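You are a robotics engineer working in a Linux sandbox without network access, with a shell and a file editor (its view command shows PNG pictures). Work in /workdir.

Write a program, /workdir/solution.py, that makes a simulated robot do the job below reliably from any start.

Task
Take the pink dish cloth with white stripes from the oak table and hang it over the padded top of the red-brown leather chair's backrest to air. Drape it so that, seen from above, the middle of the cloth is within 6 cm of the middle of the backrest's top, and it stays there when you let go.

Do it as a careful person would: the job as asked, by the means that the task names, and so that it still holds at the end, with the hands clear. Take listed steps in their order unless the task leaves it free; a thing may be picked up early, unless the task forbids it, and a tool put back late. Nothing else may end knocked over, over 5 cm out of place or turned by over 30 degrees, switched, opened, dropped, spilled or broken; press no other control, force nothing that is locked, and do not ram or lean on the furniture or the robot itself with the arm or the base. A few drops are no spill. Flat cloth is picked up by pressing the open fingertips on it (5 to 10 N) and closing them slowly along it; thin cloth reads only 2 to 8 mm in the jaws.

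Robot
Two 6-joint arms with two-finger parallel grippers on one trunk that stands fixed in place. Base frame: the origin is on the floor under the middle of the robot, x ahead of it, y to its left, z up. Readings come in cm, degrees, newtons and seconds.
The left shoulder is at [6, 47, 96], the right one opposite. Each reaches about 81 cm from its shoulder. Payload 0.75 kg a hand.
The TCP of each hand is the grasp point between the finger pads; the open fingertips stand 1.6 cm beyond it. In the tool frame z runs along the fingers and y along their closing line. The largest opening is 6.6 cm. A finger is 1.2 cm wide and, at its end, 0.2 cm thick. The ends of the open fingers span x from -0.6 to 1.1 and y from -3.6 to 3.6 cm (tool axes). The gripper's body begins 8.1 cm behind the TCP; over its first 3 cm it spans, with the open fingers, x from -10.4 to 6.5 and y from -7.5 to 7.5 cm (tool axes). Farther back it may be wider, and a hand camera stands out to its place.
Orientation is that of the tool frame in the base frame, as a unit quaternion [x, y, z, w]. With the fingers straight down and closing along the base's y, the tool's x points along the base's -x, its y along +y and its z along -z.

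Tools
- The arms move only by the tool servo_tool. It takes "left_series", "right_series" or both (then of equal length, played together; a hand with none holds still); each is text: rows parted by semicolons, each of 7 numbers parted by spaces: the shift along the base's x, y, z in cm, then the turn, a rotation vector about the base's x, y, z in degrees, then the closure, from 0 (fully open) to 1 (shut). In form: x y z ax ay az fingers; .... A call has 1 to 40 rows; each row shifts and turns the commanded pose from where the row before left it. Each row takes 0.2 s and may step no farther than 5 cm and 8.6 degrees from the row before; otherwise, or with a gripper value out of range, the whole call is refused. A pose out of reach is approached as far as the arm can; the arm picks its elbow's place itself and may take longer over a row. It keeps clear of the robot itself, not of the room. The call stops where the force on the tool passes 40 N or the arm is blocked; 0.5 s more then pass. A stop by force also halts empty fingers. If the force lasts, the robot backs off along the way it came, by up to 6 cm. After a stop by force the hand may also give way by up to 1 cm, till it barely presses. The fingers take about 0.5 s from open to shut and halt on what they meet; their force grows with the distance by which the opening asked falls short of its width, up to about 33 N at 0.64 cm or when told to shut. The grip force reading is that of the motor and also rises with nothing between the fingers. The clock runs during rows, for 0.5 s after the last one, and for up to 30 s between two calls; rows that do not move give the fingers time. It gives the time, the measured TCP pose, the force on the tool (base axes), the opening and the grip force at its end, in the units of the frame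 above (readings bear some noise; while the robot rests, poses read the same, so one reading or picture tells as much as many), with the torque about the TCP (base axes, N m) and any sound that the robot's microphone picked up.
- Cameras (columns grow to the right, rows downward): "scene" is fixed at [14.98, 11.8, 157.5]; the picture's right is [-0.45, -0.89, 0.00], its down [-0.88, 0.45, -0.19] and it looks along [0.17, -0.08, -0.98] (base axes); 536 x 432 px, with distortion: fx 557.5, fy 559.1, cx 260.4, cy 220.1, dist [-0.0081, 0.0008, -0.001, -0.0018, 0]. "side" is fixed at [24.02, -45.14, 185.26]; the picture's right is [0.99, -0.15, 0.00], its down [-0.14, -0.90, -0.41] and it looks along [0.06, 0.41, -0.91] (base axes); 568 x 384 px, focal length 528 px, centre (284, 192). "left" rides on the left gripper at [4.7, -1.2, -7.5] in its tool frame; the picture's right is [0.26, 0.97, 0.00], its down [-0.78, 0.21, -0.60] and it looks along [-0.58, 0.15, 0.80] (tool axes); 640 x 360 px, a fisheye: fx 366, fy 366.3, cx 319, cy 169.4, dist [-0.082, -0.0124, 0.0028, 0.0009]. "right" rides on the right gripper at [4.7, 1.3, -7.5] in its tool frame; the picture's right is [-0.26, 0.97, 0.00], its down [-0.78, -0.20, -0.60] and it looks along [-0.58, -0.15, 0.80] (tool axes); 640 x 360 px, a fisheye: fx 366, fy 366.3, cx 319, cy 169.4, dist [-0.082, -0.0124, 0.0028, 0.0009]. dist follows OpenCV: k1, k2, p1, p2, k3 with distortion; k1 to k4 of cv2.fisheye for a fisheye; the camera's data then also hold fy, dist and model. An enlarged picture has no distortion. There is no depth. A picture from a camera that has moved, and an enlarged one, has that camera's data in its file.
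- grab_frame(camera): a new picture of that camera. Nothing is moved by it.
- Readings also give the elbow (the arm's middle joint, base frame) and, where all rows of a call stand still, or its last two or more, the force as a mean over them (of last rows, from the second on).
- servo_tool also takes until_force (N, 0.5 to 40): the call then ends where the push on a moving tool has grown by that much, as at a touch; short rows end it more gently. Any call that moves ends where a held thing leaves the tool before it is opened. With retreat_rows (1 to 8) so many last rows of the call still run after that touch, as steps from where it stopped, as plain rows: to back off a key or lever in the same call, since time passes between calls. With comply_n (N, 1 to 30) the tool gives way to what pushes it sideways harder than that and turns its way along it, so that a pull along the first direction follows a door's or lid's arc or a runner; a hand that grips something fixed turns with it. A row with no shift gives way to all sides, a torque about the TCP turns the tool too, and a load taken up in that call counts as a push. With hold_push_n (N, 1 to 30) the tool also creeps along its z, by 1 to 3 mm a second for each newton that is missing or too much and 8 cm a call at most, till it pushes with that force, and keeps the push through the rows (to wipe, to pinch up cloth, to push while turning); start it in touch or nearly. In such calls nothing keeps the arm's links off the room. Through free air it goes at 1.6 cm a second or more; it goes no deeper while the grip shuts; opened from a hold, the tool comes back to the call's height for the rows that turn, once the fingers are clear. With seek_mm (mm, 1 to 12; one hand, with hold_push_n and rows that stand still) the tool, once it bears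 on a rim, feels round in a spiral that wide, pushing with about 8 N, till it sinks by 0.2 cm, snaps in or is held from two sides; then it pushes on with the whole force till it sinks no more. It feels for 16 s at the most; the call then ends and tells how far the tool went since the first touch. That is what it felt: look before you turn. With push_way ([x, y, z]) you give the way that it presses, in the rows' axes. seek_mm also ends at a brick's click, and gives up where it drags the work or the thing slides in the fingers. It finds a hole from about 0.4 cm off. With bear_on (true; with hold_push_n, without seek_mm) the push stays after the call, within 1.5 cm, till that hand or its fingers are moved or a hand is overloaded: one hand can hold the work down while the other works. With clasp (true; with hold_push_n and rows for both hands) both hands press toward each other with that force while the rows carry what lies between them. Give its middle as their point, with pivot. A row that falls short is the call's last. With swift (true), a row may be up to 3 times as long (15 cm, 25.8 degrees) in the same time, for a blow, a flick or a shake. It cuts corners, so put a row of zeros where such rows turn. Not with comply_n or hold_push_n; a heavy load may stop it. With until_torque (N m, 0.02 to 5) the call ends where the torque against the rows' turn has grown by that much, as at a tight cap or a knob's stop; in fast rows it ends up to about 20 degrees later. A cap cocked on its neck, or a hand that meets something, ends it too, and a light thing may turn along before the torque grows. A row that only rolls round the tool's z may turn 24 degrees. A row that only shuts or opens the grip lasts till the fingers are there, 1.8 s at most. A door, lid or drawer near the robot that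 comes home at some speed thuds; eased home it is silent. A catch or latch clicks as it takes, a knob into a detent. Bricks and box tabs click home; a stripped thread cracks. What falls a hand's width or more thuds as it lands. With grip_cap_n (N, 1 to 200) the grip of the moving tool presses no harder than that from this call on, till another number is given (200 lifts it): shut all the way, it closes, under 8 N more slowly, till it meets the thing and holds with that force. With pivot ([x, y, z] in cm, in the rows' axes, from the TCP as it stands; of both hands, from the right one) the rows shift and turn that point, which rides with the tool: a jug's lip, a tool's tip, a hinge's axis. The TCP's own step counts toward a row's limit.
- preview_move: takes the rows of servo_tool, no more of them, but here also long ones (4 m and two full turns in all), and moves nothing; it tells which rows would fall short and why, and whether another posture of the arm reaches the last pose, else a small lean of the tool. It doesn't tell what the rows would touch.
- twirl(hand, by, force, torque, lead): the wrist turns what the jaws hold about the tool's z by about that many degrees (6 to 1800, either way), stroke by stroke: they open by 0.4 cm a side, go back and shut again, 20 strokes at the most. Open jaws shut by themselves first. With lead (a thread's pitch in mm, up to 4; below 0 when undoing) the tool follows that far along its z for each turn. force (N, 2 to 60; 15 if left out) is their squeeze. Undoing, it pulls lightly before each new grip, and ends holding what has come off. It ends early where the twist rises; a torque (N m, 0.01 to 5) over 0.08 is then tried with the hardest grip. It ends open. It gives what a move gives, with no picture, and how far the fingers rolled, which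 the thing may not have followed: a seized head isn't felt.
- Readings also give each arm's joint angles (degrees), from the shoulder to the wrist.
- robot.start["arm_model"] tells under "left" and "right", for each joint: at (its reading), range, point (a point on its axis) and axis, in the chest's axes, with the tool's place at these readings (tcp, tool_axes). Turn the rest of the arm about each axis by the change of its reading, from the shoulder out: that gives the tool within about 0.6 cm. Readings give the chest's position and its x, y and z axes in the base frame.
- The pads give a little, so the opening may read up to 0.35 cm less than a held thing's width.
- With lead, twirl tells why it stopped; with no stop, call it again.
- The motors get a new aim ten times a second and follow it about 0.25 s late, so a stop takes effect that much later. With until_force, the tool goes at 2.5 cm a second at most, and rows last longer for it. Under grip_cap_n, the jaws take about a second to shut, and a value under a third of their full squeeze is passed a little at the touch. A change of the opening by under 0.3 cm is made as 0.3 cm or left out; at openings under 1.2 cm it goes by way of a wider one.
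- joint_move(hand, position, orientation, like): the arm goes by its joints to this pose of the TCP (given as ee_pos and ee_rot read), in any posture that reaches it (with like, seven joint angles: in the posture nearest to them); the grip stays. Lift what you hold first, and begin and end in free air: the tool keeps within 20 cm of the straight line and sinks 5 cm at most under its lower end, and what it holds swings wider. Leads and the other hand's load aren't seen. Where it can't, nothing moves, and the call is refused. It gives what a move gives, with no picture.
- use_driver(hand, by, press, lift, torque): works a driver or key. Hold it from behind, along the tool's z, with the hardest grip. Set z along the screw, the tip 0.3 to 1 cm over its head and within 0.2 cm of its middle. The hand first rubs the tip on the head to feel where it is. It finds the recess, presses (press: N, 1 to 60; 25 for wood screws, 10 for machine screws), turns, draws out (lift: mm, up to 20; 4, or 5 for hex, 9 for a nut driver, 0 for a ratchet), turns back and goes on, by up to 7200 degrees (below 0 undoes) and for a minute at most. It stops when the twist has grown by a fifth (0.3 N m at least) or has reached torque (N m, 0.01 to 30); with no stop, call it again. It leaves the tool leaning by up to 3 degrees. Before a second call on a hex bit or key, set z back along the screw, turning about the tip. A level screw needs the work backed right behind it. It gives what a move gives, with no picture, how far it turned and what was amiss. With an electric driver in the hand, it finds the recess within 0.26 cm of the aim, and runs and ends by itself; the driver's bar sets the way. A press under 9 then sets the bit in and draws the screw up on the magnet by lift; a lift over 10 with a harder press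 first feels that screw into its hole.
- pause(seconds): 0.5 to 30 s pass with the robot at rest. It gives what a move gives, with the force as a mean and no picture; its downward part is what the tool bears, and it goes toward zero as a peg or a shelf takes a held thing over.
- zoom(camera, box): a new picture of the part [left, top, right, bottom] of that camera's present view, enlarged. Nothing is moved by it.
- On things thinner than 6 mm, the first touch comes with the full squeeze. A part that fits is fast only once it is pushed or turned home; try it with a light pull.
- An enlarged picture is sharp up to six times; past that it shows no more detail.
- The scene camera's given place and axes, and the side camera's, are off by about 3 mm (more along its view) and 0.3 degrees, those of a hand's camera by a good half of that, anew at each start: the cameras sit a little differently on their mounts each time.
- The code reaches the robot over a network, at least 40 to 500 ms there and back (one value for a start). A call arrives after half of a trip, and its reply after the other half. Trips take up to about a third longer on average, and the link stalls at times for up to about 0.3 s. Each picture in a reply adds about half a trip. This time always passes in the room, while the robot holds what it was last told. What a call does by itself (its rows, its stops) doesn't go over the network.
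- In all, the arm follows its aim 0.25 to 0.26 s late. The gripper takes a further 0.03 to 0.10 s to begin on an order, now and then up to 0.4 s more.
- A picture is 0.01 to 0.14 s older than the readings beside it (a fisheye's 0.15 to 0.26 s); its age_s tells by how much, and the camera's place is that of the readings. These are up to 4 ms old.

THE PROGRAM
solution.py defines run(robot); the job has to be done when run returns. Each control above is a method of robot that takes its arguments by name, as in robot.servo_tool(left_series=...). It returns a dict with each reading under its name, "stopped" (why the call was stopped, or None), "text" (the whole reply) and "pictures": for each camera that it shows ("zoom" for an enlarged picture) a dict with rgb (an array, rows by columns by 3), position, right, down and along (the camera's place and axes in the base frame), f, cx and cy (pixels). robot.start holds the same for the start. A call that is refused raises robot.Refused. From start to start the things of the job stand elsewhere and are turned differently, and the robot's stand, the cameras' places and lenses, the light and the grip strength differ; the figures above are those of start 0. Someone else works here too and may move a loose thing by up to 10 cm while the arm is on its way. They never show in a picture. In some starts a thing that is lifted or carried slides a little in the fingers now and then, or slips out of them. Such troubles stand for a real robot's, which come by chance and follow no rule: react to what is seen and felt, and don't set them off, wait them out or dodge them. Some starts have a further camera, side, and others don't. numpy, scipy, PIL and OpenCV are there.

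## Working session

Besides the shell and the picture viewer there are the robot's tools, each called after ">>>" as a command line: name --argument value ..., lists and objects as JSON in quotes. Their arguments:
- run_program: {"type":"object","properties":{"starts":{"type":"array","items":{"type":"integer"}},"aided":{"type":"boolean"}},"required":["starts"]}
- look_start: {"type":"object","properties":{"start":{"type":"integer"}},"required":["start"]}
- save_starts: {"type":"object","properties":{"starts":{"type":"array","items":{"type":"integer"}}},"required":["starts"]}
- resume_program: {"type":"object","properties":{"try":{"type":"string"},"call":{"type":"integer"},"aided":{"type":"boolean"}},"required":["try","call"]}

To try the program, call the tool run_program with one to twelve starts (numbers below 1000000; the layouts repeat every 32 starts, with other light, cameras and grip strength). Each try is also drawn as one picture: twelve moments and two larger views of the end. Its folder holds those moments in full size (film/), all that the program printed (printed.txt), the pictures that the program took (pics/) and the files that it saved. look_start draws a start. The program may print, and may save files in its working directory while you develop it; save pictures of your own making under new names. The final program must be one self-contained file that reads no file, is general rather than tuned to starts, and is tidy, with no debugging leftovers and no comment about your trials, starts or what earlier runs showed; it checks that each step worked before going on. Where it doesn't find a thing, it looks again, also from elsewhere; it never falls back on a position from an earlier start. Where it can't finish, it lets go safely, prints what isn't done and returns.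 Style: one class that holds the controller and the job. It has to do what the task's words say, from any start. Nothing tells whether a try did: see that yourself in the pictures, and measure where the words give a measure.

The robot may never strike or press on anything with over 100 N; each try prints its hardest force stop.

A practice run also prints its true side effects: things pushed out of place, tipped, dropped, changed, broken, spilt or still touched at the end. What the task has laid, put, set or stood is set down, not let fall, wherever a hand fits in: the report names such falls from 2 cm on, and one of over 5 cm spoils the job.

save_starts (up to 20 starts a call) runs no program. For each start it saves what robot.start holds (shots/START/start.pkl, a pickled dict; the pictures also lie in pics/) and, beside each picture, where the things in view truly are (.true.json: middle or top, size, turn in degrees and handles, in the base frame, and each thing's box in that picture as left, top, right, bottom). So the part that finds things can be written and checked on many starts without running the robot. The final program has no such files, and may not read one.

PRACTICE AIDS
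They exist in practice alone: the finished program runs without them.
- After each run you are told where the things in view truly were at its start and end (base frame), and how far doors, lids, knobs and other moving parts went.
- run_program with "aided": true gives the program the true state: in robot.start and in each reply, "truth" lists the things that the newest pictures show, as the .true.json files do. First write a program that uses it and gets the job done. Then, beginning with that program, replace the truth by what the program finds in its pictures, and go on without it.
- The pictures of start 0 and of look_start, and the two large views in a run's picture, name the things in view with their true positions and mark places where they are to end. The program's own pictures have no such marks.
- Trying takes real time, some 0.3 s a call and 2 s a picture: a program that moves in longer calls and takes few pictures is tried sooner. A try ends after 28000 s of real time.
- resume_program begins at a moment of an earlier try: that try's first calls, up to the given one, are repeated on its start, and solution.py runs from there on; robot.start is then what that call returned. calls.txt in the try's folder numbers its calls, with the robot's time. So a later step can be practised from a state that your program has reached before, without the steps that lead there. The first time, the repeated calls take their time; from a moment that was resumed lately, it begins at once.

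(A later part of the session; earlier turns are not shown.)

View /workdir/dev/m.png

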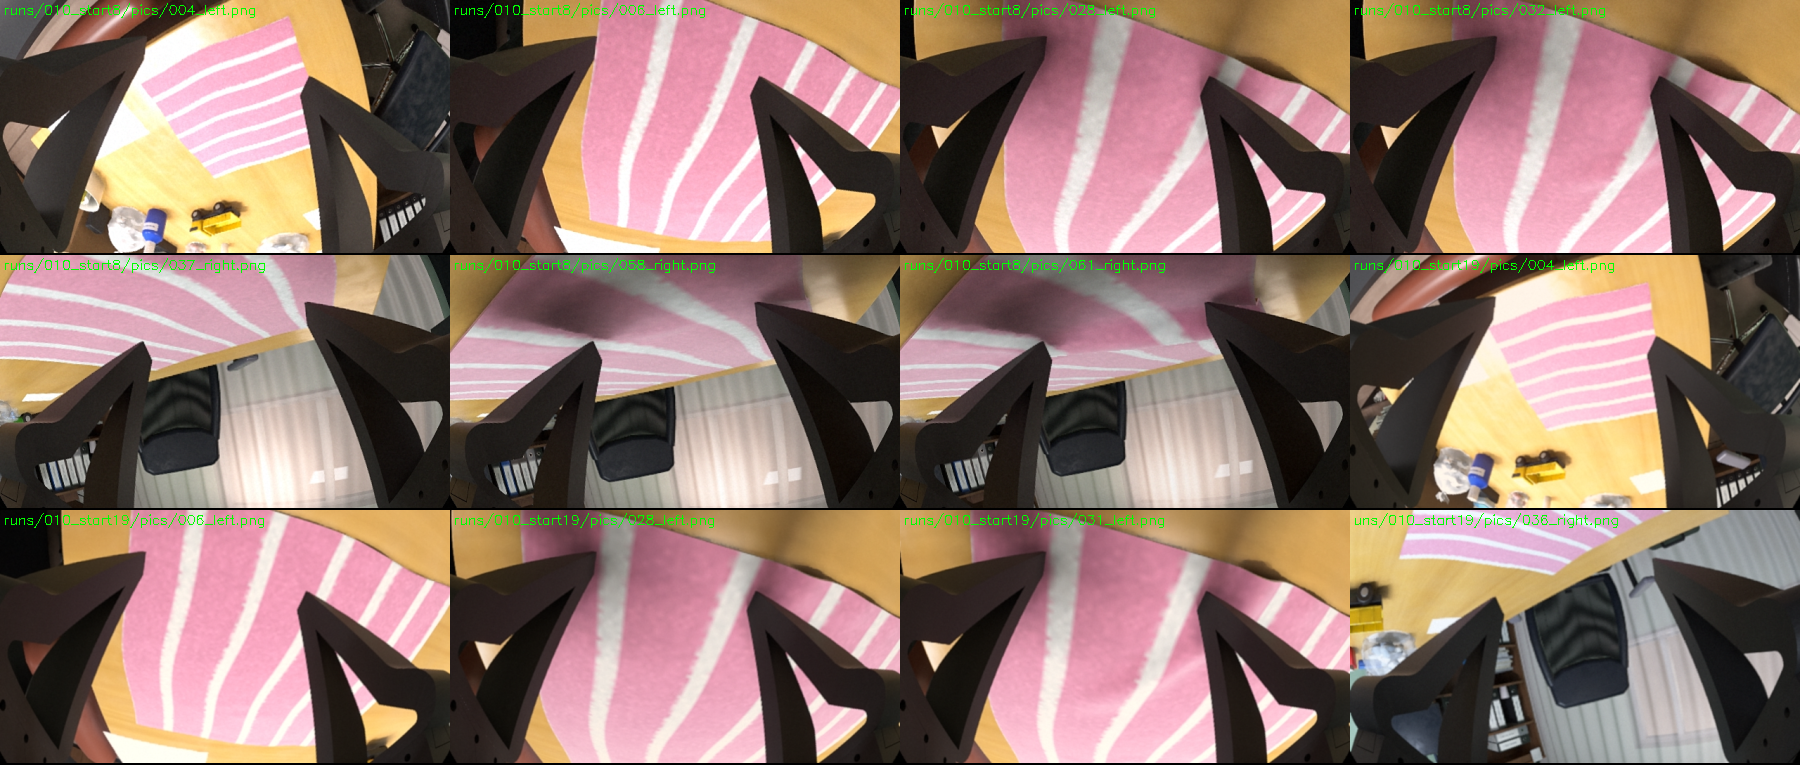

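```bash
cd /workdir && cat dev/main.py && cat dev/dbg.py && ls dev runs
```

```text
"""Hang the pink dish cloth over the backrest of the leather chair."""
import cv2
import numpy as np
from scipy.spatial.transform import Rotation

HANDS = ("left", "right")
SIDE = {"left": 1.0, "right": -1.0}
OTHER = {"left": "right", "right": "left"}
UP = np.array([0.0, 0.0, 1.0])

# The robot (cm, degrees).
FINGERS_DOWN = Rotation.from_quat([0, 1, 0, 0])
TIP = np.array([0.8, 0.0, 1.6])  # between the fingertips, in the tool frame
WRIST = np.array([0.0, 0.0, -20.0])  # the wrist joint, in the tool frame
WRIST_REACH = 58.6
HALF_OPENING = 3.3
MAX_LEAN_ON_TABLE = 48
MAX_LEAN_IN_AIR = 72
DECK_EDGE_X = 18.0

# The sizes of the things (cm).
TABLE_TOP = 76.0
BACKREST_TOP = 76.5
BACKREST_THICKNESS = 10.0
BACKREST_LENGTH = 48.0
OUTLINE_HEIGHT = 72.0
CLOTH_SIDE = 30.0


class Setback(Exception):
    pass


class ClothHanger:
    def __init__(self, robot):
        self.robot = robot
        self.state = robot.start
        chest = np.array(robot.start["chest position"])
        self.shoulder = {h: chest + [6.0, 47.0 * SIDE[h], 0.0] for h in HANDS}
        self.closure = {h: 0.0 for h in HANDS}
        self.aim = {h: self.pose(h) for h in HANDS}
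        self.backrest = None

    # ------------------------------------------------------------ geometry

    @staticmethod
    def unit(vector):
        return np.asarray(vector, float) / np.linalg.norm(vector)

    @staticmethod
    def left_of(direction):
        return np.array([-direction[1], direction[0]])

    @staticmethod
    def heading(direction):
        return np.degrees(np.arctan2(direction[1], direction[0]))

    @staticmethod
    def direction(heading):
        return np.array([np.cos(np.radians(heading)), np.sin(np.radians(heading))])

    @staticmethod
    def attitude(heading, lean=0.0):
        """Fingers down, leaning toward the heading and closing across it."""
        return Rotation.from_euler("ZY", [heading, -lean], degrees=True) * FINGERS_DOWN

    def reaching_attitude(self, hand, tip, closing, max_lean, min_lean=0):
        """The most upright attitude that reaches the tip and closes about along `closing`."""
        wanted = self.heading(closing) - 90 * SIDE[hand]
        offset = np.asarray(tip) - self.shoulder[hand]
        headings, leans = np.meshgrid(np.linspace(wanted, self.heading(offset), 31),
                                      np.arange(min_lean, max_lean + 1))
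        sin, cos = np.sin(np.radians(leans)), np.cos(np.radians(leans))
        across, _, along = TIP - WRIST
        back = along * sin - across * cos
        distance = np.linalg.norm([offset[0] - back * np.cos(np.radians(headings)),
                                   offset[1] - back * np.sin(np.radians(headings)),
                                   offset[2] + along * cos + across * sin], axis=0)
        shortfall = np.maximum(distance - WRIST_REACH, 0)
        best = np.argmin(1000 * shortfall + leans + 0.01 * (headings - wanted) ** 2)
        return self.attitude(headings.flat[best], leans.flat[best]), shortfall.flat[best]

    # -------------------------------------------------------------- motion

    def pose(self, hand):
        return np.array(self.state[hand + "_ee_pos"]), Rotation.from_quat(self.state[hand + "_ee_rot"])

    def tip(self, hand):
        position, attitude = self.pose(hand)
        return position + attitude.apply(TIP)

    def holds(self, hand):
        return self.closure[hand] == 1 and self.state[hand + "_finger_gap"] > 0.05

    def servo(self, rows, **options):
        series = {hand + "_series": ";".join(" ".join(f"{v:.3f}" for v in row) for row in hand_rows)
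                  for hand, hand_rows in rows.items()}
        self.state = self.robot.servo_tool(**series, **options)
        for hand, hand_rows in rows.items():
            position, attitude = self.aim[hand]
            for row in hand_rows:
                position = position + row[:3]
                attitude = Rotation.from_rotvec(row[3:6], degrees=True) * attitude
            self.aim[hand] = self.pose(hand) if self.state["stopped"] or options else (position, attitude)
        return not self.state["stopped"]

    def move(self, *waypoints, step=3.0, **options):
        """Pass through waypoints {hand: (fingertip place, attitude)}; False if stopped."""
        rows = {hand: [] for hand in waypoints[0]}
        aim = dict(self.aim)
        for waypoint in waypoints:
            legs = {}
            for hand, (tip, attitude) in waypoint.items():
                position = np.asarray(tip, float) - attitude.apply(TIP)
                legs[hand] = np.r_[position - aim[hand][0], (attitude * aim[hand][1].inv()).as_rotvec(degrees=True)]
                aim[hand] = position, attitude
            count = 1 + int(max(max(np.linalg.norm(leg[:3]) / step, np.linalg.norm(leg[3:]) / 7) for leg in legs.values()))
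            for hand, leg in legs.items():
                rows[hand] += [np.r_[leg / count, self.closure[hand]]] * count
        total = len(next(iter(rows.values())))
        return all(self.servo({hand: rows[hand][first:first + 40] for hand in rows}, **options)
                   for first in range(0, total, 40))

    def shift(self, hands, offset, step=1.5, **options):
        return self.move({h: (self.aim[h][0] + self.aim[h][1].apply(TIP) + offset, self.aim[h][1]) for h in hands},
                         step=step, **options)

    def settle(self, waypoint, tolerance=0.5):
        """Make up for the sag and friction of the joints."""
        for _ in range(2):
            if all(np.linalg.norm(self.tip(h) - tip) < tolerance for h, (tip, _) in waypoint.items()):
                break
            for hand in waypoint:
                attitude = self.aim[hand][1]
                self.aim[hand] = self.tip(hand) - attitude.apply(TIP), attitude
            self.move(waypoint, step=1.0)

    def set_fingers(self, hands, *closures, **options):
        self.closure.update({hand: closures[-1] for hand in hands})
        return self.servo({hand: [np.r_[np.zeros(6), c] for c in closures] for hand in hands}, **options)

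    def park(self, hands=HANDS):
        rise = {h: (np.r_[self.tip(h)[:2], max(self.tip(h)[2], TABLE_TOP + 18)], self.aim[h][1]) for h in hands}
        aside = {h: ([28.0, 42.0 * SIDE[h], TABLE_TOP + 24], self.attitude(-30 * SIDE[h])) for h in hands}
        self.move(rise, aside)

    # -------------------------------------------------------------- vision

    def picture(self, camera):
        return self.robot.grab_frame(camera=camera)["pictures"][camera]

    @staticmethod
    def project(picture, points):
        rays = points - picture["position"]
        x, y, z = (rays @ picture[axis] for axis in ("right", "down", "along"))
        k = picture.get("dist", np.zeros(5))
        if picture.get("model") == "fisheye":
            radius = np.hypot(x, y) + 1e-9
            angle = np.minimum(np.arctan2(radius, z), 1.5)
            scale = angle * np.polyval([*k[3::-1], 1], angle ** 2) / radius
            u, v = x * scale, y * scale
        else:
            x, y = (np.clip(c / np.maximum(z, 1e-3), -2, 2) for c in (x, y))
            r2 = x * x + y * y
            scale = np.polyval([k[4], k[1], k[0], 1], r2)
            u = x * scale + 2 * k[2] * x * y + k[3] * (r2 + 2 * x * x)
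            v = y * scale + 2 * k[3] * x * y + k[2] * (r2 + 2 * y * y)
        return picture["f"] * u + picture["cx"], picture.get("fy", picture["f"]) * v + picture["cy"]

    def top_view(self, picture, height, centre=(50.0, 0.0), half=(45.0, 70.0), cell=0.25):
        """The picture laid on a level plane: each cell's place and what colour it shows."""
        x, y = np.meshgrid(*(c + np.arange(-h, h, cell) for c, h in zip(centre, half)), indexing="ij")
        u, v = self.project(picture, np.dstack([x, y, np.full_like(x, height)]))
        rgb = cv2.GaussianBlur(np.asarray(picture["rgb"], np.float32) / 255, (0, 0), 0.8)
        rgb = cv2.remap(rgb, u.astype(np.float32), v.astype(np.float32), cv2.INTER_LINEAR)
        hue, saturation, value = cv2.split(cv2.cvtColor(rgb, cv2.COLOR_RGB2HSV))
        hue = (hue + 180) % 360 - 180
        return {
            "xy": np.dstack([x, y]),
            "cell": cell,
            "value": value,
            "pink": (hue > -55) & (hue < 0) & (saturation > 0.15) & (saturation < 0.65) & (value > 0.33),
            "leather": (hue > 2) & (hue < 22) & (saturation > 0.38) & (value > 0.12),
            "oak": (hue > 24) & (hue < 58) & (saturation > 0.25) & (value > 0.3),
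        }

    @staticmethod
    def morph(mask, operation, size, cell):
        width = int(size / cell) | 1
        kernel = cv2.getStructuringElement(cv2.MORPH_ELLIPSE, (width, width))
        return cv2.morphologyEx(mask.astype(np.uint8), operation, kernel) > 0

    def patch(self, mask, cell, bridge):
        """The largest patch of a mask, without specks and with gaps up to `bridge` closed."""
        mask = self.morph(self.morph(mask, cv2.MORPH_OPEN, 0.8, cell), cv2.MORPH_CLOSE, bridge, cell)
        count, labels, stats, _ = cv2.connectedComponentsWithStats(mask.astype(np.uint8))
        return labels == 1 + np.argmax(stats[1:, cv2.CC_STAT_AREA]) if count > 1 else mask

    def find_backrest(self, picture):
        """The middle of the backrest's top and its direction toward the table, or None."""
        view = self.top_view(picture, OUTLINE_HEIGHT)
        leather = self.patch(view["leather"], view["cell"], 3.0)
        if leather.sum() * view["cell"] ** 2 < 100:
            return None
        lit = view["leather"] & (view["value"] > 0.68 * np.percentile(view["value"][leather], 80))
        points = view["xy"][self.patch(lit, view["cell"], 3.0)]
        if len(points) * view["cell"] ** 2 < 100:
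            return None
        _, size, angle = cv2.minAreaRect(points.astype(np.float32))
        front = self.direction(angle + (90 if size[0] > size[1] else 0))
        front *= np.sign(front[0])
        along = points @ self.left_of(front)
        slices = [points[abs(along - s) < 0.5] for s in np.arange(along.min() + 5, along.max() - 5)]
        edge = np.array([p[np.argmax(p @ front)] for p in slices if len(p)], np.float32)
        if len(edge) < 12:
            return None
        line = cv2.fitLine(edge, cv2.DIST_L1, 0, 0.01, 0.01).ravel().astype(float)
        front = self.left_of(line[:2])
        front *= np.sign(front[0])
        along = points @ self.left_of(front)
        middle = (along.min() + along.max()) / 2
        hidden = BACKREST_LENGTH - np.ptp(along)
        if hidden > 3 and self.backrest is not None:
            middle = np.clip(self.backrest[0] @ self.left_of(front), middle - hidden / 2, middle + hidden / 2)
        elif abs(hidden) > 6:
            return None
        return (line[2:] @ front - BACKREST_THICKNESS / 2) * front + middle * self.left_of(front), front

    def find_cloth(self, picture):
        view = self.top_view(picture, TABLE_TOP)
        mask = self.patch(view["pink"], view["cell"], 3.0)
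        points = view["xy"][mask]
        area = len(points) * view["cell"] ** 2
        if area < 25:
            return None
        box = cv2.minAreaRect(points.astype(np.float32))
        outline = cv2.contourArea(cv2.convexHull(points.astype(np.float32)))
        flat = min(box[1]) > 0.75 * CLOTH_SIDE and outline > 0.8 * np.prod(box[1])
        inward = self.direction((box[2] + 45) % 90 - 45)
        corners = {side: self.corner_of(points, side, inward, 18) for side in HANDS}
        return {"points": points, "middle": points.mean(axis=0), "area": area, "flat": flat, "inward": inward,
                "corners": corners, "room": self.room_before(view, np.mean(list(corners.values()), axis=0))}

    def corner_of(self, points, side, inward, extent):
        """Where the near edge of these points meets their left or right edge."""
        axes = np.array([inward, -SIDE[side] * self.left_of(inward)])
        local = points @ axes.T
        near = local[local.sum(axis=1) < local.sum(axis=1).min() + extent]
        return np.percentile(near, 0.5, axis=0) @ axes

    @staticmethod
    def room_before(view, place):
        """How far the bright table top goes on from this place toward the robot."""
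        x, y = view["xy"][:, 0, 0], view["xy"][0, :, 1]
        profile = np.median(view["value"][x < place[0]][::-1][:, abs(y - place[1]) < 4], axis=1)
        dark = profile < 0.75 * np.median(profile[:4])
        return view["cell"] * np.argmax(np.r_[dark, True])

    def find_corner(self, hand, side, expected, inward, height):
        """Where the cloth's near edge and that side's edge meet, seen from close by."""
        view = self.top_view(self.picture(hand), height, expected, (14.0, 14.0), 0.1)
        points = view["xy"][self.morph(view["pink"], cv2.MORPH_OPEN, 0.5, view["cell"])]
        if len(points) * view["cell"] ** 2 < 8:
            return None
        return self.corner_of(points, side, inward, 8)

    # ----------------------------------------------------------------- job

    def look_down_at(self, hand, place):
        heading = self.heading(place - self.shoulder[hand][:2])
        attitude = self.attitude(heading - 14 * SIDE[hand])
        self.move({hand: (np.r_[place - 25 * self.direction(heading), TABLE_TOP + 32], attitude)})
        return self.picture(hand)

    def survey(self):
        self.park()
        scene = self.picture("scene")
        self.backrest = self.find_backrest(scene)
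        cloth = self.find_cloth(scene) or self.find_cloth(self.picture("left"))
        for _ in range(3):
            seen = cloth["middle"]
            cloth = self.find_cloth(self.look_down_at("left", seen))
            if np.linalg.norm(cloth["middle"] - seen) < 5:
                break
        return cloth

    def corner_grip(self, hand, side, corner, inward):
        """Fingertip place and attitude for a pinch just inside a corner, and the lack of reach."""
        sideways = -SIDE[side] * self.left_of(inward)
        closing = inward
        for _ in range(3):
            place = (corner + inward * (1.0 + HALF_OPENING * abs(closing @ inward))
                     + sideways * max(2.3, 1.3 + HALF_OPENING * abs(closing @ sideways)))
            tip = np.r_[place, TABLE_TOP]
            attitude, shortfall = self.reaching_attitude(hand, tip, inward, MAX_LEAN_ON_TABLE)
            closing = attitude.apply([0, 1, 0])[:2]
        return tip, attitude, shortfall

    def press(self, hand, *closures):
        return self.set_fingers([hand], *closures, hold_push_n=5, push_way=[0, 0, -1])

    def pinch_corner(self, hand, side, corner, inward):
        tip, attitude, _ = self.corner_grip(hand, side, corner, inward)
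        behind = np.r_[self.unit(attitude.apply([1, 0, 0])[:2]), 0]
        if self.closure[hand]:
            self.set_fingers([hand], 0.0)
        self.move({hand: (tip + 7 * behind + 16 * UP, attitude)}, {hand: (tip + 7 * behind + 6 * UP, attitude)})
        corner = self.find_corner(hand, side, corner, inward, TABLE_TOP)
        for _ in range(4):
            if corner is None:
                raise Setback("the cloth's corner is not where it was")
            tip, attitude, shortfall = self.corner_grip(hand, side, corner, inward)
            if shortfall > 1.2:
                raise Setback("the cloth's corner is out of reach")
            self.move({hand: (tip + 4 * UP, attitude)}, {hand: (tip + 1.0 * UP, attitude)}, step=1.2)
            self.press(hand, *[0.0] * 5)
            touch = self.tip(hand)
            corner = self.find_corner(hand, side, corner, inward, touch[2])
            if corner is not None:
                miss = self.corner_grip(hand, side, corner, inward)[0] - touch
                if np.linalg.norm(miss[:2]) < 0.9:
                    break
            self.shift([hand], 4 * UP)
        else:
            raise Setback("the fingertips do not land on the corner")
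        self.press(hand, *np.linspace(0, 1, 11), 1.0, 1.0)
        if not self.holds(hand):
            raise Setback("the pinch caught no cloth")
        return corner

    def draw_closer(self, side, cloth):
        hand, inward = OTHER[side], cloth["inward"]
        corner = self.pinch_corner(hand, side, cloth["corners"][side], inward)
        goal = corner.copy()
        while self.corner_grip(side, side, goal + 0.5 * self.unit(goal - self.shoulder[side][:2]), inward)[2] > 0:
            goal += [-0.25 * (corner[0] - goal[0] < cloth["room"] - 1.5), 0.125 * SIDE[side]]
        self.shift([hand], 2.5 * UP)
        attitude = self.aim[hand][1]
        place = self.corner_grip(hand, side, goal, inward)[0]
        self.move({hand: (place + 2.5 * UP, attitude)}, {hand: (place + 0.5 * UP, attitude)}, step=0.8)
        self.press(hand, 1.0, 1.0, 1.0, *np.linspace(1, 0, 8))
        self.shift([hand], 8 * UP)

    def edge_pose(self, middle, height, facing, span, min_lean=5):
        pose = {}
        for hand in HANDS:
            tip = np.r_[middle + SIDE[hand] * span / 2 * self.left_of(facing), height]
            pose[hand] = tip, self.reaching_attitude(hand, tip, facing, MAX_LEAN_IN_AIR, min_lean)[0]
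        return pose

    def carry(self, *waypoints, step=1.5):
        arrived = self.move(*waypoints, step=step)
        if not all(self.holds(hand) for hand in waypoints[0]):
            raise Setback("the cloth slipped out of the fingers")
        if not arrived:
            raise Setback("the arm was stopped")

    def drape(self):
        left, right = (self.tip(hand)[:2] for hand in HANDS)
        start, span = (left + right) / 2, np.linalg.norm(left - right) - 1.2
        facing = -self.left_of(self.unit(left - right))
        hang = CLOTH_SIDE - 2 * HALF_OPENING - 0.5
        clear = BACKREST_TOP + hang + 5
        self.carry(*(self.edge_pose(start, z, facing, span) for z in np.linspace(TABLE_TOP + 5, clear, 5)))
        self.backrest = self.find_backrest(self.picture("scene")) or self.backrest
        middle, front = self.backrest
        half = BACKREST_THICKNESS / 2

        def at(ahead, above):
            return self.edge_pose(middle + ahead * front, BACKREST_TOP + above, front, span)

        before = middle + 14 * front
        self.carry(*(self.edge_pose(start + t * (before - start), clear, self.unit(facing + t * (front - facing)), span)
                     for t in np.linspace(0.2, 1, 5)), step=2.0)
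        self.settle(at(14, hang + 4), 1.0)
        behind = -half - min((middle[0] - half - DECK_EDGE_X) / 2, 3.0)
        self.carry(at(half, hang + 2.5), at(behind - 2, hang + 1.5), at(behind - 1, hang - 2), at(behind, hang - 6),
                   at(behind, 11), step=1.0)
        gap = half + 1.9
        self.carry(at(0, 7), at(gap + 2.5, 3.5), at(gap, 3.5), at(gap, 1.5), step=1.0)
        self.settle(at(gap, 1.0), 0.4)
        self.carry(at(gap, -3.2), step=0.6)
        self.set_fingers(HANDS, 0.85, 0.85, 0.85)
        self.shift(HANDS, 12 * UP, step=1.0)
        self.park()
        self.picture("scene")

    def run(self):
        try:
            for _ in range(3):
                cloth = self.survey()
                lack = {h: self.corner_grip(h, h, cloth["corners"][h], cloth["inward"])[2] for h in HANDS}
                far = max(HANDS, key=lambda h: np.linalg.norm(cloth["corners"][h] - self.shoulder[h][:2]))
                if lack[far] > 0.5:
                    self.draw_closer(far, cloth)
                    continue
                for hand in (far, OTHER[far]):
                    self.pinch_corner(hand, hand, cloth["corners"][hand], cloth["inward"])
                self.drape()
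                break
        except Setback as setback:
            print("Not done:", setback)


def run(robot):
    ClothHanger(robot).run()


# ---- development wrapper
np.set_printoptions(precision=1, suppress=True, linewidth=200)
def _fmt(v):
    if isinstance(v, dict): return {k: _fmt(x) for k, x in v.items() if k not in ('points', 'rgb', 'xy')} if 'rgb' not in v else 'pic'
    if isinstance(v, (tuple, list)): return [_fmt(x) for x in v]
    if isinstance(v, np.ndarray): return np.round(v.astype(float), 2).tolist() if v.size < 10 else v.shape
    if isinstance(v, (float, np.floating)): return round(float(v), 2)
    if isinstance(v, np.bool_): return bool(v)
    if isinstance(v, Rotation): return np.round((v * FINGERS_DOWN.inv()).as_euler('ZYX', degrees=True)).tolist()
    return v
def _wrap(name):
    f = getattr(ClothHanger, name)
    def g(self, *a, **k):
        if not name.startswith(('find', 'check', 'judge')): print('>>', name, _fmt(a))
        r = f(self, *a, **k)
        if r is not None or name.startswith('find'): print('  ', name, '=', _fmt(r))
        return r
    setattr(ClothHanger, name, g)
for _n in list(vars(ClothHanger)):
    if _n.startswith(('find', 'pinch', 'draw', 'drape', 'survey', 'check', 'judge', 'tuck', 'lay', 'let_go')): _wrap(_n)
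_servo = ClothHanger.servo
def _s(self, rows, **o):
    r = _servo(self, rows, **o)
    print('     t%.0f n%d' % (self.state['time'], len(list(rows.values())[0])), *['%s aim%s tip%s %s F%s g%.2f' % (h[0], self.aim[h][0] + self.aim[h][1].apply(TIP), self.tip(h), _fmt(self.pose(h)[1]), np.round(self.state[h + '_ft_force']), self.state[h + '_finger_gap']) for h in rows], 'PUSH' if 'hold_push_n' in o else '', ('STOP ' + self.state['stopped'][:110]) if self.state['stopped'] else '', *[l for l in self.state['text'].split('\n') if 'sound' in l or 'heard' in l])
    if EXTRA and len(rows) == 2 and min(self.closure.values()) > .5 and self.tip('left')[2] < 79 and self.tip('left')[0] < self.backrest[0][0] + 9 and self.closure['left'] == 1:
        self.picture('left'); self.picture('right')
    return r
ClothHanger.servo = _s
def _p(self, camera):
    r = self.robot.grab_frame(camera=camera)
    t = [x for x in r.get('truth') or [] if x['name'] == 'dish cloth']
    print('     pic', camera, *([t[0]['centre'], t[0].get('own_corners')] if t else []))
    return r['pictures'][camera]
ClothHanger.picture = _p
EXTRA = True
def run(robot):
    import contextlib, io, traceback
    out = io.StringIO()
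    with contextlib.redirect_stdout(out):
        try: ClothHanger(robot).run()
        except Exception: traceback.print_exc(file=out)
    open('log.txt', 'w').write(out.getvalue())
    print('\n'.join(l[:150] for l in out.getvalue().split('\n') if l and l[0] not in ' >'))
dev:
base.py
cam.py
col.py
dbg.py
e1.py
e2.py
e3.py
e4.py
e5.py
e6.py
e7.py
last.sh
m.png
m2.png
m_scene.png
m_side.png
main.py
mont.py
summ.py
t1.py

runs:
002_start18
003_start16
004_start16
005_start16
006_start16
007_start16
008_start16
009_start0
009_start2
010_start19
010_start8
```

View /workdir/start0/pics/000_side.png

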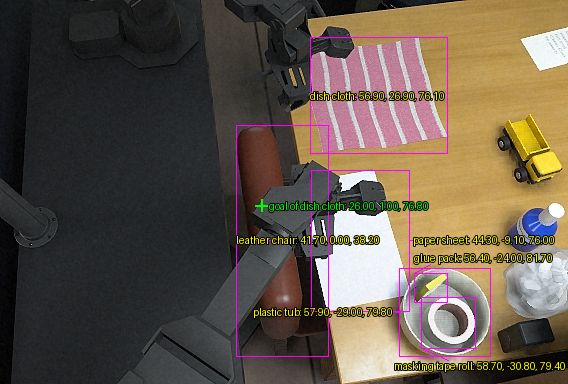

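```bash
cd /workdir && ls runs/009_start0 runs/009_start0/pics && cat runs/009_start0/log.txt | cut -c1-330; cat dev/mont.py dev/last.sh dev/cam.py dev/col.py
```

```text
runs/009_start0:
calls.txt
film
film.png
log.txt
pics
printed.txt
solution.py

runs/009_start0/pics:
000_left.json
000_left.png
000_right.json
000_right.png
000_scene.json
000_scene.png
000_side.json
000_side.png
002_scene.json
002_scene.png
004_left.json
004_left.png
007_right.json
007_right.png
011_right.json
011_right.png
016_right.json
016_right.png
020_left.json
020_left.png
024_left.json
024_left.png
029_scene.json
029_scene.png
037_left.json
037_left.png
038_right.json
038_right.png
040_left.json
040_left.png
041_right.json
041_right.png
044_left.json
044_left.png
045_right.json
045_right.png
047_left.json
047_left.png
048_right.json
048_right.png
054_scene.json
054_scene.png
>> survey []
     t3 n11 l aim[ 28.  42. 100.] tip[ 28.3  41.6 100.5] [-30.0, 0.0, -1.0] F[11. -4.  3.] g6.60 r aim[ 28. -42. 100.] tip[ 28.3 -41.8 100.3] [30.0, 0.0, 1.0] F[11.  3.  2.] g6.60  
     pic scene [56.9, 26.9, 76.1] [[72.8, 42.4, 76.1], [42.5, 42.7, 76.1], [41.7, 12.3, 76.1], [71.9, 12.1, 76.1]]
   find_backrest = [[26.25, -0.38], [1.0, 0.0]]
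   find_cloth = {'middle': [55.0, 23.98], 'area': 654.75, 'flat': False, 'inward': [1.0, -0.07], 'corners': {'left': [42.43, 40.09], 'right': [40.68, 12.92]}, 'room': 5.75}
     t6 n4 l aim[ 32.4  34.6 108. ] tip[ 32.2  34.7 108.2] [-39.0, 0.0, -1.0] F[-11.   6. -10.] g6.60  
     pic left [56.9, 26.9, 76.1] [[72.8, 42.4, 76.1], [42.5, 42.7, 76.1], [41.7, 12.3, 76.1], [71.9, 12.1, 76.1]]
   find_cloth = {'middle': [55.22, 23.9], 'area': 831.44, 'flat': True, 'inward': [0.99, -0.16], 'corners': {'left': [43.43, 41.08], 'right': [38.52, 11.62]}, 'room': 5.5}
   survey = {'middle': [55.22, 23.9], 'area': 831.44, 'flat': True, 'inward': [0.99, -0.16], 'corners': {'left': [43.43, 41.08], 'right': [38.52, 11.62]}, 'room': 5.5}
>> pinch_corner ['right', 'right', [38.52, 11.62], [0.99, -0.16]]
     t12 n21 r aim[41.   6.5 82. ] tip[41.2  6.4 82.3] [72.0, -38.0, 1.0] F[3. 2. 6.] g6.60  
     pic right [56.9, 26.9, 76.1] [[72.8, 42.4, 76.1], [42.5, 42.7, 76.1], [41.7, 12.3, 76.1], [71.9, 12.1, 76.1]]
   find_corner = [38.84, 11.62]
     t15 n10 r aim[43.4 13.2 77. ] tip[43.4 12.7 76.6] [69.0, -37.0, 1.0] F[-11. -16.   6.] g6.60  
     t17 n5 r aim[43.5 12.9 75.8] tip[43.5 12.9 75.8] [69.0, -38.0, 1.0] F[-3. -4.  6.] g6.60 PUSH 
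     pic right [56.9, 26.9, 76.1] [[72.8, 42.4, 76.1], [42.5, 42.7, 76.1], [41.7, 12.3, 76.1], [71.9, 12.1, 76.1]]
   find_corner = [39.52, 12.15]
     t19 n3 r aim[43.5 12.9 79.8] tip[43.1 12.4 76.4] [69.0, -36.0, 2.0] F[19. 24. -9.] g6.60  
     t21 n4 r aim[44.1 13.7 77. ] tip[43.9 13.6 76.4] [70.0, -40.0, 0.0] F[ -8. -13.   6.] g6.60  
     t23 n5 r aim[44.  13.8 75.8] tip[44.  13.8 75.8] [70.0, -41.0, -0.0] F[-15. -22.  12.] g6.57 PUSH 
     pic right [56.9, 26.9, 76.1] [[72.8, 42.4, 76.1], [42.5, 42.7, 76.1], [41.7, 12.3, 76.1], [71.9, 12.1, 76.1]]
   find_corner = [40.09, 12.13]
     t28 n13 r aim[44.2 14.1 75.6] tip[44.2 14.1 75.6] [70.0, -42.0, -0.0] F[2. 1. 9.] g0.15 PUSH 
   pinch_corner = [40.09, 12.13]
>> pinch_corner ['left', 'left', [43.43, 41.08], [0.99, -0.16]]
     t31 n13 l aim[48.4 45.  82. ] tip[48.4 44.8 82.9] [-99.0, -1.0, -1.0] F[ 5. -1.  5.] g6.60  
     pic left [56.7, 26.9, 76.1] [[72.7, 42.1, 76.1], [42.4, 42.6, 76.1], [42.8, 12.4, 76.1], [71.2, 11.8, 76.1]]
   find_corner = [42.55, 43.19]
     t35 n8 l aim[46.4 40.2 77. ] tip[46.4 40.3 77.7] [-99.0, -0.0, -1.0] F[ 6. -0.  5.] g6.60  
     t37 n5 l aim[46.4 40.3 76.4] tip[46.4 40.3 76.4] [-99.0, -0.0, -1.0] F[4. 1. 5.] g6.60 PUSH 
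     pic left [56.7, 26.9, 76.1] [[72.7, 42.1, 76.1], [42.4, 42.6, 76.1], [42.8, 12.4, 76.1], [71.2, 11.8, 76.1]]
   find_corner = [42.99, 42.95]
     t48 n13 l aim[46.6 40.2 76.1] tip[46.6 40.2 76.1] [-99.0, -1.0, -1.0] F[ 2. -0. 10.] g0.71 PUSH 
   pinch_corner = [42.99, 42.95]
>> drape []
     t53 n20 l aim[ 46.5  39.6 104.4] tip[ 46.4  39.5 102.3] [-95.0, -5.0, -3.0] F[ -2.   1. -10.] g0.71 r aim[ 44.3  14.7 104.4] tip[44.  15.  99.6] [71.0, -56.0, 2.0] F[ 3.  6. -4.] g0.15  
     pic scene [46.0, 28.7, 91.1] [[46.4, 46.0, 79.2], [46.2, 41.1, 98.2], [43.3, 12.6, 99.0], [49.7, 16.4, 76.1]]
   find_backrest = [[26.25, -0.38], [1.0, 0.0]]
     t58 n15 l aim[ 40.2  12.1 104.4] tip[ 39.9  12.3 103.5] [-90.0, -4.0, -1.0] F[-17.  18. -12.] g0.71 r aim[ 40.3 -12.9 104.4] tip[ 40.3 -12.6 102. ] [90.0, -3.0, 2.0] F[16. 17.  5.] g0.15  
     t59 n2 l aim[ 40.2  12.1 103.4] tip[ 40.2  12.  103.3] [-90.0, -4.0, -1.0] F[-19.  18. -12.] g0.71 r aim[ 40.3 -12.9 103.4] tip[ 40.1 -13.1 103. ] [90.0, -3.0, 2.0] F[-0.  0. -8.] g0.15  
     t68 n39 l aim[19.6 12.1 87.5] tip[19.9 11.9 88.2] [-90.0, -5.0, -0.0] F[ 0. -3.  6.] g0.71 r aim[ 19.6 -12.9  87.5] tip[ 19.4 -13.4  89.4] [90.0, -4.0, 0.0] F[-0.  1.  6.] g0.15  
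     t74 n25 l aim[33.1 12.1 78. ] tip[33.6 12.  78.5] [-90.0, -5.0, -1.0] F[ 4. -4.  6.] g0.71 r aim[ 33.2 -12.9  78. ] tip[ 33.  -13.4  79.8] [90.0, -4.0, 0.0] F[3. 2. 6.] g0.15  
     pic left [26.0, 0.2, 74.5] [[21.5, 17.2, 65.5], [29.6, 13.8, 77.3], [31.2, -15.0, 80.8], [21.6, -13.2, 63.5]]
     pic right [26.0, 0.2, 74.5] [[21.5, 17.2, 65.5], [29.6, 13.8, 77.2], [31.2, -15.0, 80.8], [21.6, -13.2, 63.5]]
     t77 n3 l aim[33.1 12.1 77.5] tip[33.3 12.2 77.5] [-90.0, -5.0, -1.0] F[ 4. -3.  5.] g0.71 r aim[ 33.2 -12.9  77.5] tip[ 32.9 -13.3  77.2] [90.0, -4.0, 1.0] F[-5. -6.  5.] g0.15  
     pic left [25.9, 0.2, 74.1] [[21.5, 17.0, 65.2], [29.2, 13.9, 76.8], [31.2, -15.0, 78.2], [21.6, -13.4, 63.5]]
     pic right [25.9, 0.2, 74.1] [[21.5, 17.0, 65.1], [29.1, 13.9, 76.8], [31.2, -15.0, 78.2], [21.6, -13.4, 63.5]]
     t80 n1 l aim[33.1 12.1 77.5] tip[33.1 12.2 77.4] [-90.0, -5.0, -1.0] F[ 4. -4.  5.] g0.71 r aim[ 33.2 -12.9  77.5] tip[ 33.1 -12.8  77.4] [90.0, -4.0, 0.0] F[ -8. -11.   3.] g0.15  
     pic left [25.8, 0.2, 74.1] [[21.5, 16.9, 65.0], [29.0, 13.9, 76.8], [31.5, -14.6, 78.4], [21.6, -13.5, 63.5]]
     pic right [25.8, 0.2, 74.1] [[21.5, 16.9, 65.0], [28.9, 13.9, 76.8], [31.5, -14.6, 78.4], [21.6, -13.5, 63.5]]
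     t84 n8 l aim[33.1 12.1 73.3] tip[33.7 12.1 73.9] [-90.0, -6.0, 0.0] F[6. 1. 9.] g0.68 r aim[ 33.2 -12.9  73.3] tip[ 33.3 -12.6  73.6] [90.0, -4.0, 0.0] F[-2. -4.  7.] g0.15  
     pic left [27.0, 0.6, 74.2] [[21.5, 17.4, 68.0], [31.8, 13.5, 76.7], [32.3, -14.4, 75.1], [21.5, -12.9, 66.2]]
     pic right [27.0, 0.6, 74.2] [[21.5, 17.4, 68.0], [31.8, 13.5, 76.7], [32.3, -14.4, 75.1], [21.5, -12.9, 66.2]]
     t87 n3 l aim[33.1 12.1 73.3] tip[33.7 12.2 73.6] [-90.0, -5.0, 0.0] F[3. 5. 7.] g0.84 r aim[ 33.2 -12.9  73.3] tip[ 33.4 -12.7  73.5] [90.0, -4.0, 0.0] F[-1. -5.  6.] g0.90  
     t90 n13 l aim[33.1 12.1 85.3] tip[32.4 12.7 83.3] [-90.0, -3.0, -2.0] F[ -2.   2. -10.] g0.96 r aim[ 33.2 -12.9  85.3] tip[ 32.9 -13.   83.6] [90.0, -3.0, 2.0] F[ 0. -2. -9.] g0.93  
     t94 n14 l aim[ 28.  42. 100.] tip[27.9 41.4 99.6] [-31.0, 1.0, -1.0] F[11. -4.  3.] g0.96 r aim[ 28. -42. 100.] tip[ 28.5 -41.2  99.8] [30.0, 1.0, 0.0] F[11.  4.  2.] g0.93  
     pic scene [25.9, 0.8, 73.1] [[21.6, 17.2, 64.7], [33.5, 15.5, 69.3], [34.2, -14.5, 71.1], [21.4, -13.1, 63.5]]
import sys,cv2,numpy as np
def mont(files,out,cols=4,w=480,h=360,labels=None):
    ims=[]
    for k,f in enumerate(files):
        im=cv2.imread(f) if isinstance(f,str) else f
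        if im is None: im=np.zeros((h,w,3),np.uint8)
        s=min(w/im.shape[1],h/im.shape[0]); im=cv2.resize(im,None,fx=s,fy=s,interpolation=cv2.INTER_AREA)
        c=np.zeros((h,w,3),np.uint8); c[:im.shape[0],:im.shape[1]]=im[:h,:w]
        cv2.putText(c,labels[k] if labels else (f[-34:] if isinstance(f,str) else str(k)),(3,14),0,0.45,(0,255,0),1)
        ims.append(c)
    while len(ims)%cols: ims.append(np.zeros((h,w,3),np.uint8))
    cv2.imwrite(out,np.vstack([np.hstack(ims[i:i+cols]) for i in range(0,len(ims),cols)]))
if __name__=='__main__':
    mont(sys.argv[5:],sys.argv[1],int(sys.argv[2]),int(sys.argv[3]),int(sys.argv[4]))
#!/bin/bash
# last.sh N [cols w h] : montage of the last N pictures of the newest run
R=${R:-$(ls -d /workdir/runs/* | tail -1)}
python3 /workdir/dev/mont.py /workdir/dev/m.png ${2:-4} ${3:-450} ${4:-310} $(ls $R/pics/*.png | tail -$1)
import numpy as np, cv2, json, pickle
def project(pic,P):
    P=np.asarray(P,float); d=P-pic['position']
    x,y,z=d@pic['right'],d@pic['down'],d@pic['along']
    k=pic.get('dist'); m=pic.get('model')
    if m=='fisheye':
        r=np.hypot(x,y)+1e-9; t=np.arctan2(r,z); td=t*(1+k[0]*t**2+k[1]*t**4+k[2]*t**6+k[3]*t**8)
        u,v=x/r*td,y/r*td
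    else:
        z=np.maximum(z,1e-3); u,v=x/z,y/z
        if k is not None:
            r2=np.minimum(u*u+v*v,3); s=1+k[0]*r2+k[1]*r2**2+k[4]*r2**3
            u,v=u*s+2*k[2]*u*v+k[3]*(r2+2*u*u),v*s+k[2]*(r2+2*v*v)+2*k[3]*u*v
    return np.stack([pic['f']*u+pic['cx'],pic.get('fy',pic['f'])*v+pic['cy']],-1)
def load(f):
    p=json.load(open(f[:-4]+'.json')); p={k:(np.array(v) if isinstance(v,list) else v) for k,v in p.items()}
    p['rgb']=cv2.imread(f)[...,::-1].copy(); return p
def top(pic,z,xr=(0,90),yr=(-45,65),res=0.2):
    X,Y=np.meshgrid(np.arange(xr[1],xr[0],-res),np.arange(yr[1],yr[0],-res),indexing='ij')
    uv=project(pic,np.stack([X,Y,X*0+z],-1)).astype(np.float32)
    im=cv2.remap(pic['rgb'],uv[...,0],uv[...,1],cv2.INTER_LINEAR)[...,::-1].copy()
    for x in range(xr[0],xr[1],5):
        r=int((xr[1]-x)/res); im[r-1:r,::4]=(0,255,255); cv2.putText(im,str(x),(0,r),0,.35,(0,255,255))
    for y in range(yr[0],yr[1],5):
        c=int((yr[1]-y)/res); im[::4,c-1:c]=(0,255,255); cv2.putText(im,str(y),(c-8,im.shape[0]-3),0,.3,(0,255,255))
    return im
from cam import *; from mont import mont; import glob
np.set_printoptions(precision=1,suppress=True,linewidth=220)
def truth(i):
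    T={}
    for f in glob.glob(f'../shots/{i}/pics/*.true.json'):
        for t in json.load(open(f))['things']: T[t['name']]=t
    return T
if __name__=='__main__':
  ims=[]
  for i in range(20):
    T=truth(i); o=np.array(T['dish cloth']['centre'])-[56.9,26.9,76.1]
    p=load(f'../shots/{i}/pics/000_scene.png'); hsv=cv2.cvtColor(cv2.blur(p['rgb'],(3,3)).astype(np.float32)/255,cv2.COLOR_RGB2HSV)
    def samp(P,hsv=hsv,p=p):
        uv=project(p,np.array(P)+o).round().astype(int); ok=(uv>=0).all(1)&(uv[:,0]<hsv.shape[1])&(uv[:,1]<hsv.shape[0]); v=hsv[uv[ok,1],uv[ok,0]]
        v[:,0]=(v[:,0]+180)%360-180
        return '%4d %.2f %.2f'%tuple(np.median(v,0)) if len(v) else '-'
    ys=np.arange(-15,15.)
    l=load(f'../shots/{i}/pics/000_left.png'); hl=cv2.cvtColor(cv2.blur(l['rgb'],(3,3)).astype(np.float32)/255,cv2.COLOR_RGB2HSV)
    print('%2d'%i,*[samp([[x,y,z] for y in ys])+' |' for x,z in ((20.3,73),(22.7,74),(25,76),(30.5,74),(33.5,74))],samp([[57+y/2,27+y/3,76] for y in ys],hl,l))
    im=top(l,76,(25,90),(-10,60),.2)
    for c in T['dish cloth']['corners']+T['paper sheet']['corners']: cv2.circle(im,(int((60-c[1])/.2),int((90-c[0])/.2)),3,(255,0,0),-1)
    ims.append(im)
  mont(ims,'m.png',5,350,325)
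```

View /workdir/runs/009_start0/film.png

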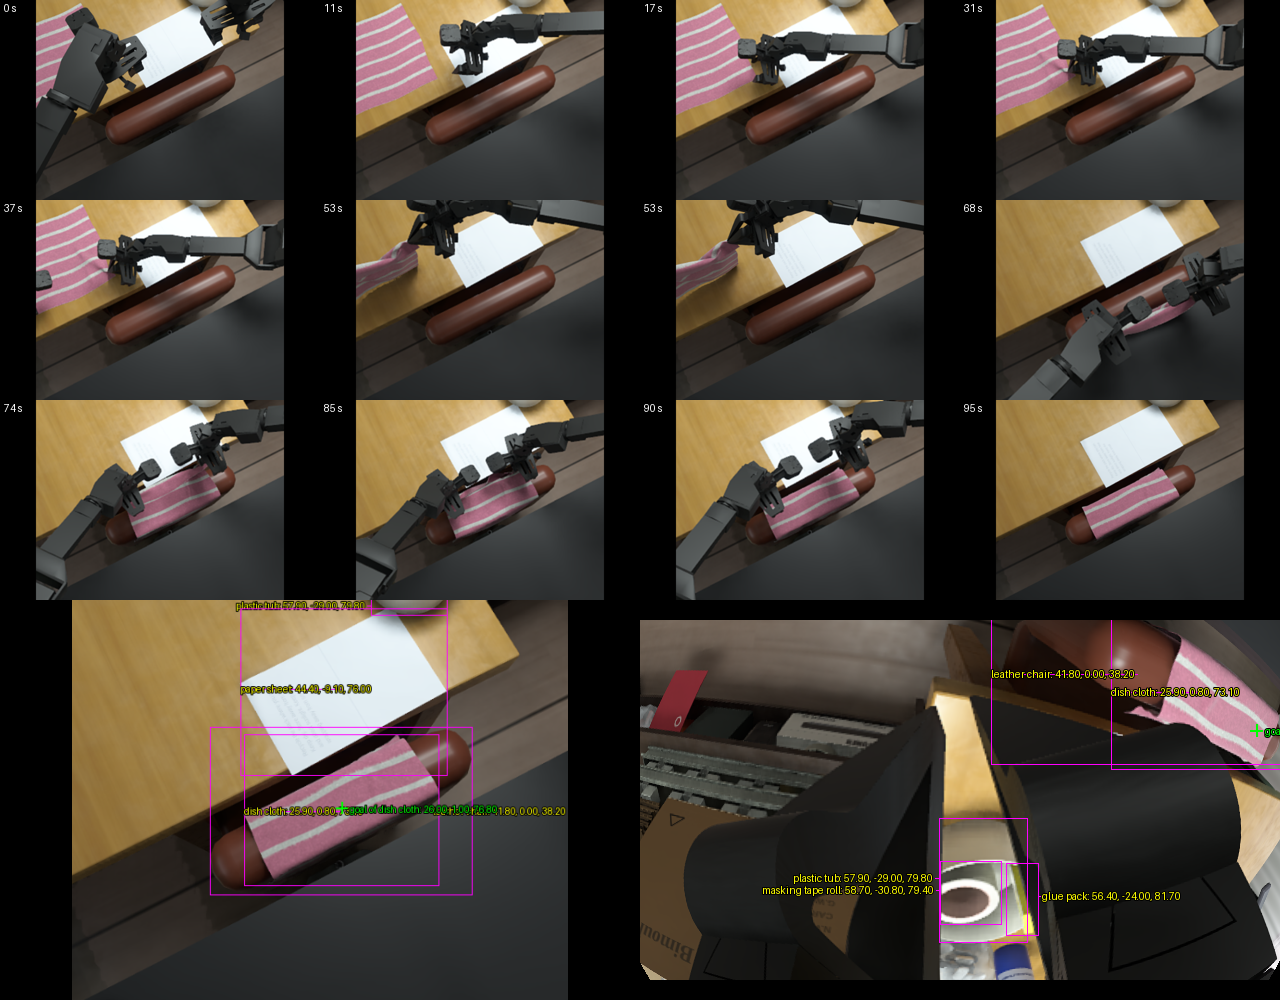

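```bash
cd /workdir && R=runs/009_start0/pics; python3 dev/mont.py dev/m.png 3 560 315 $R/002_scene.png $R/004_left.png $R/007_right.png $R/011_right.png $R/016_right.png $R/020_left.png $R/024_left.png $R/029_scene.png $R/054_scene.png
```

```text
(no output)
```

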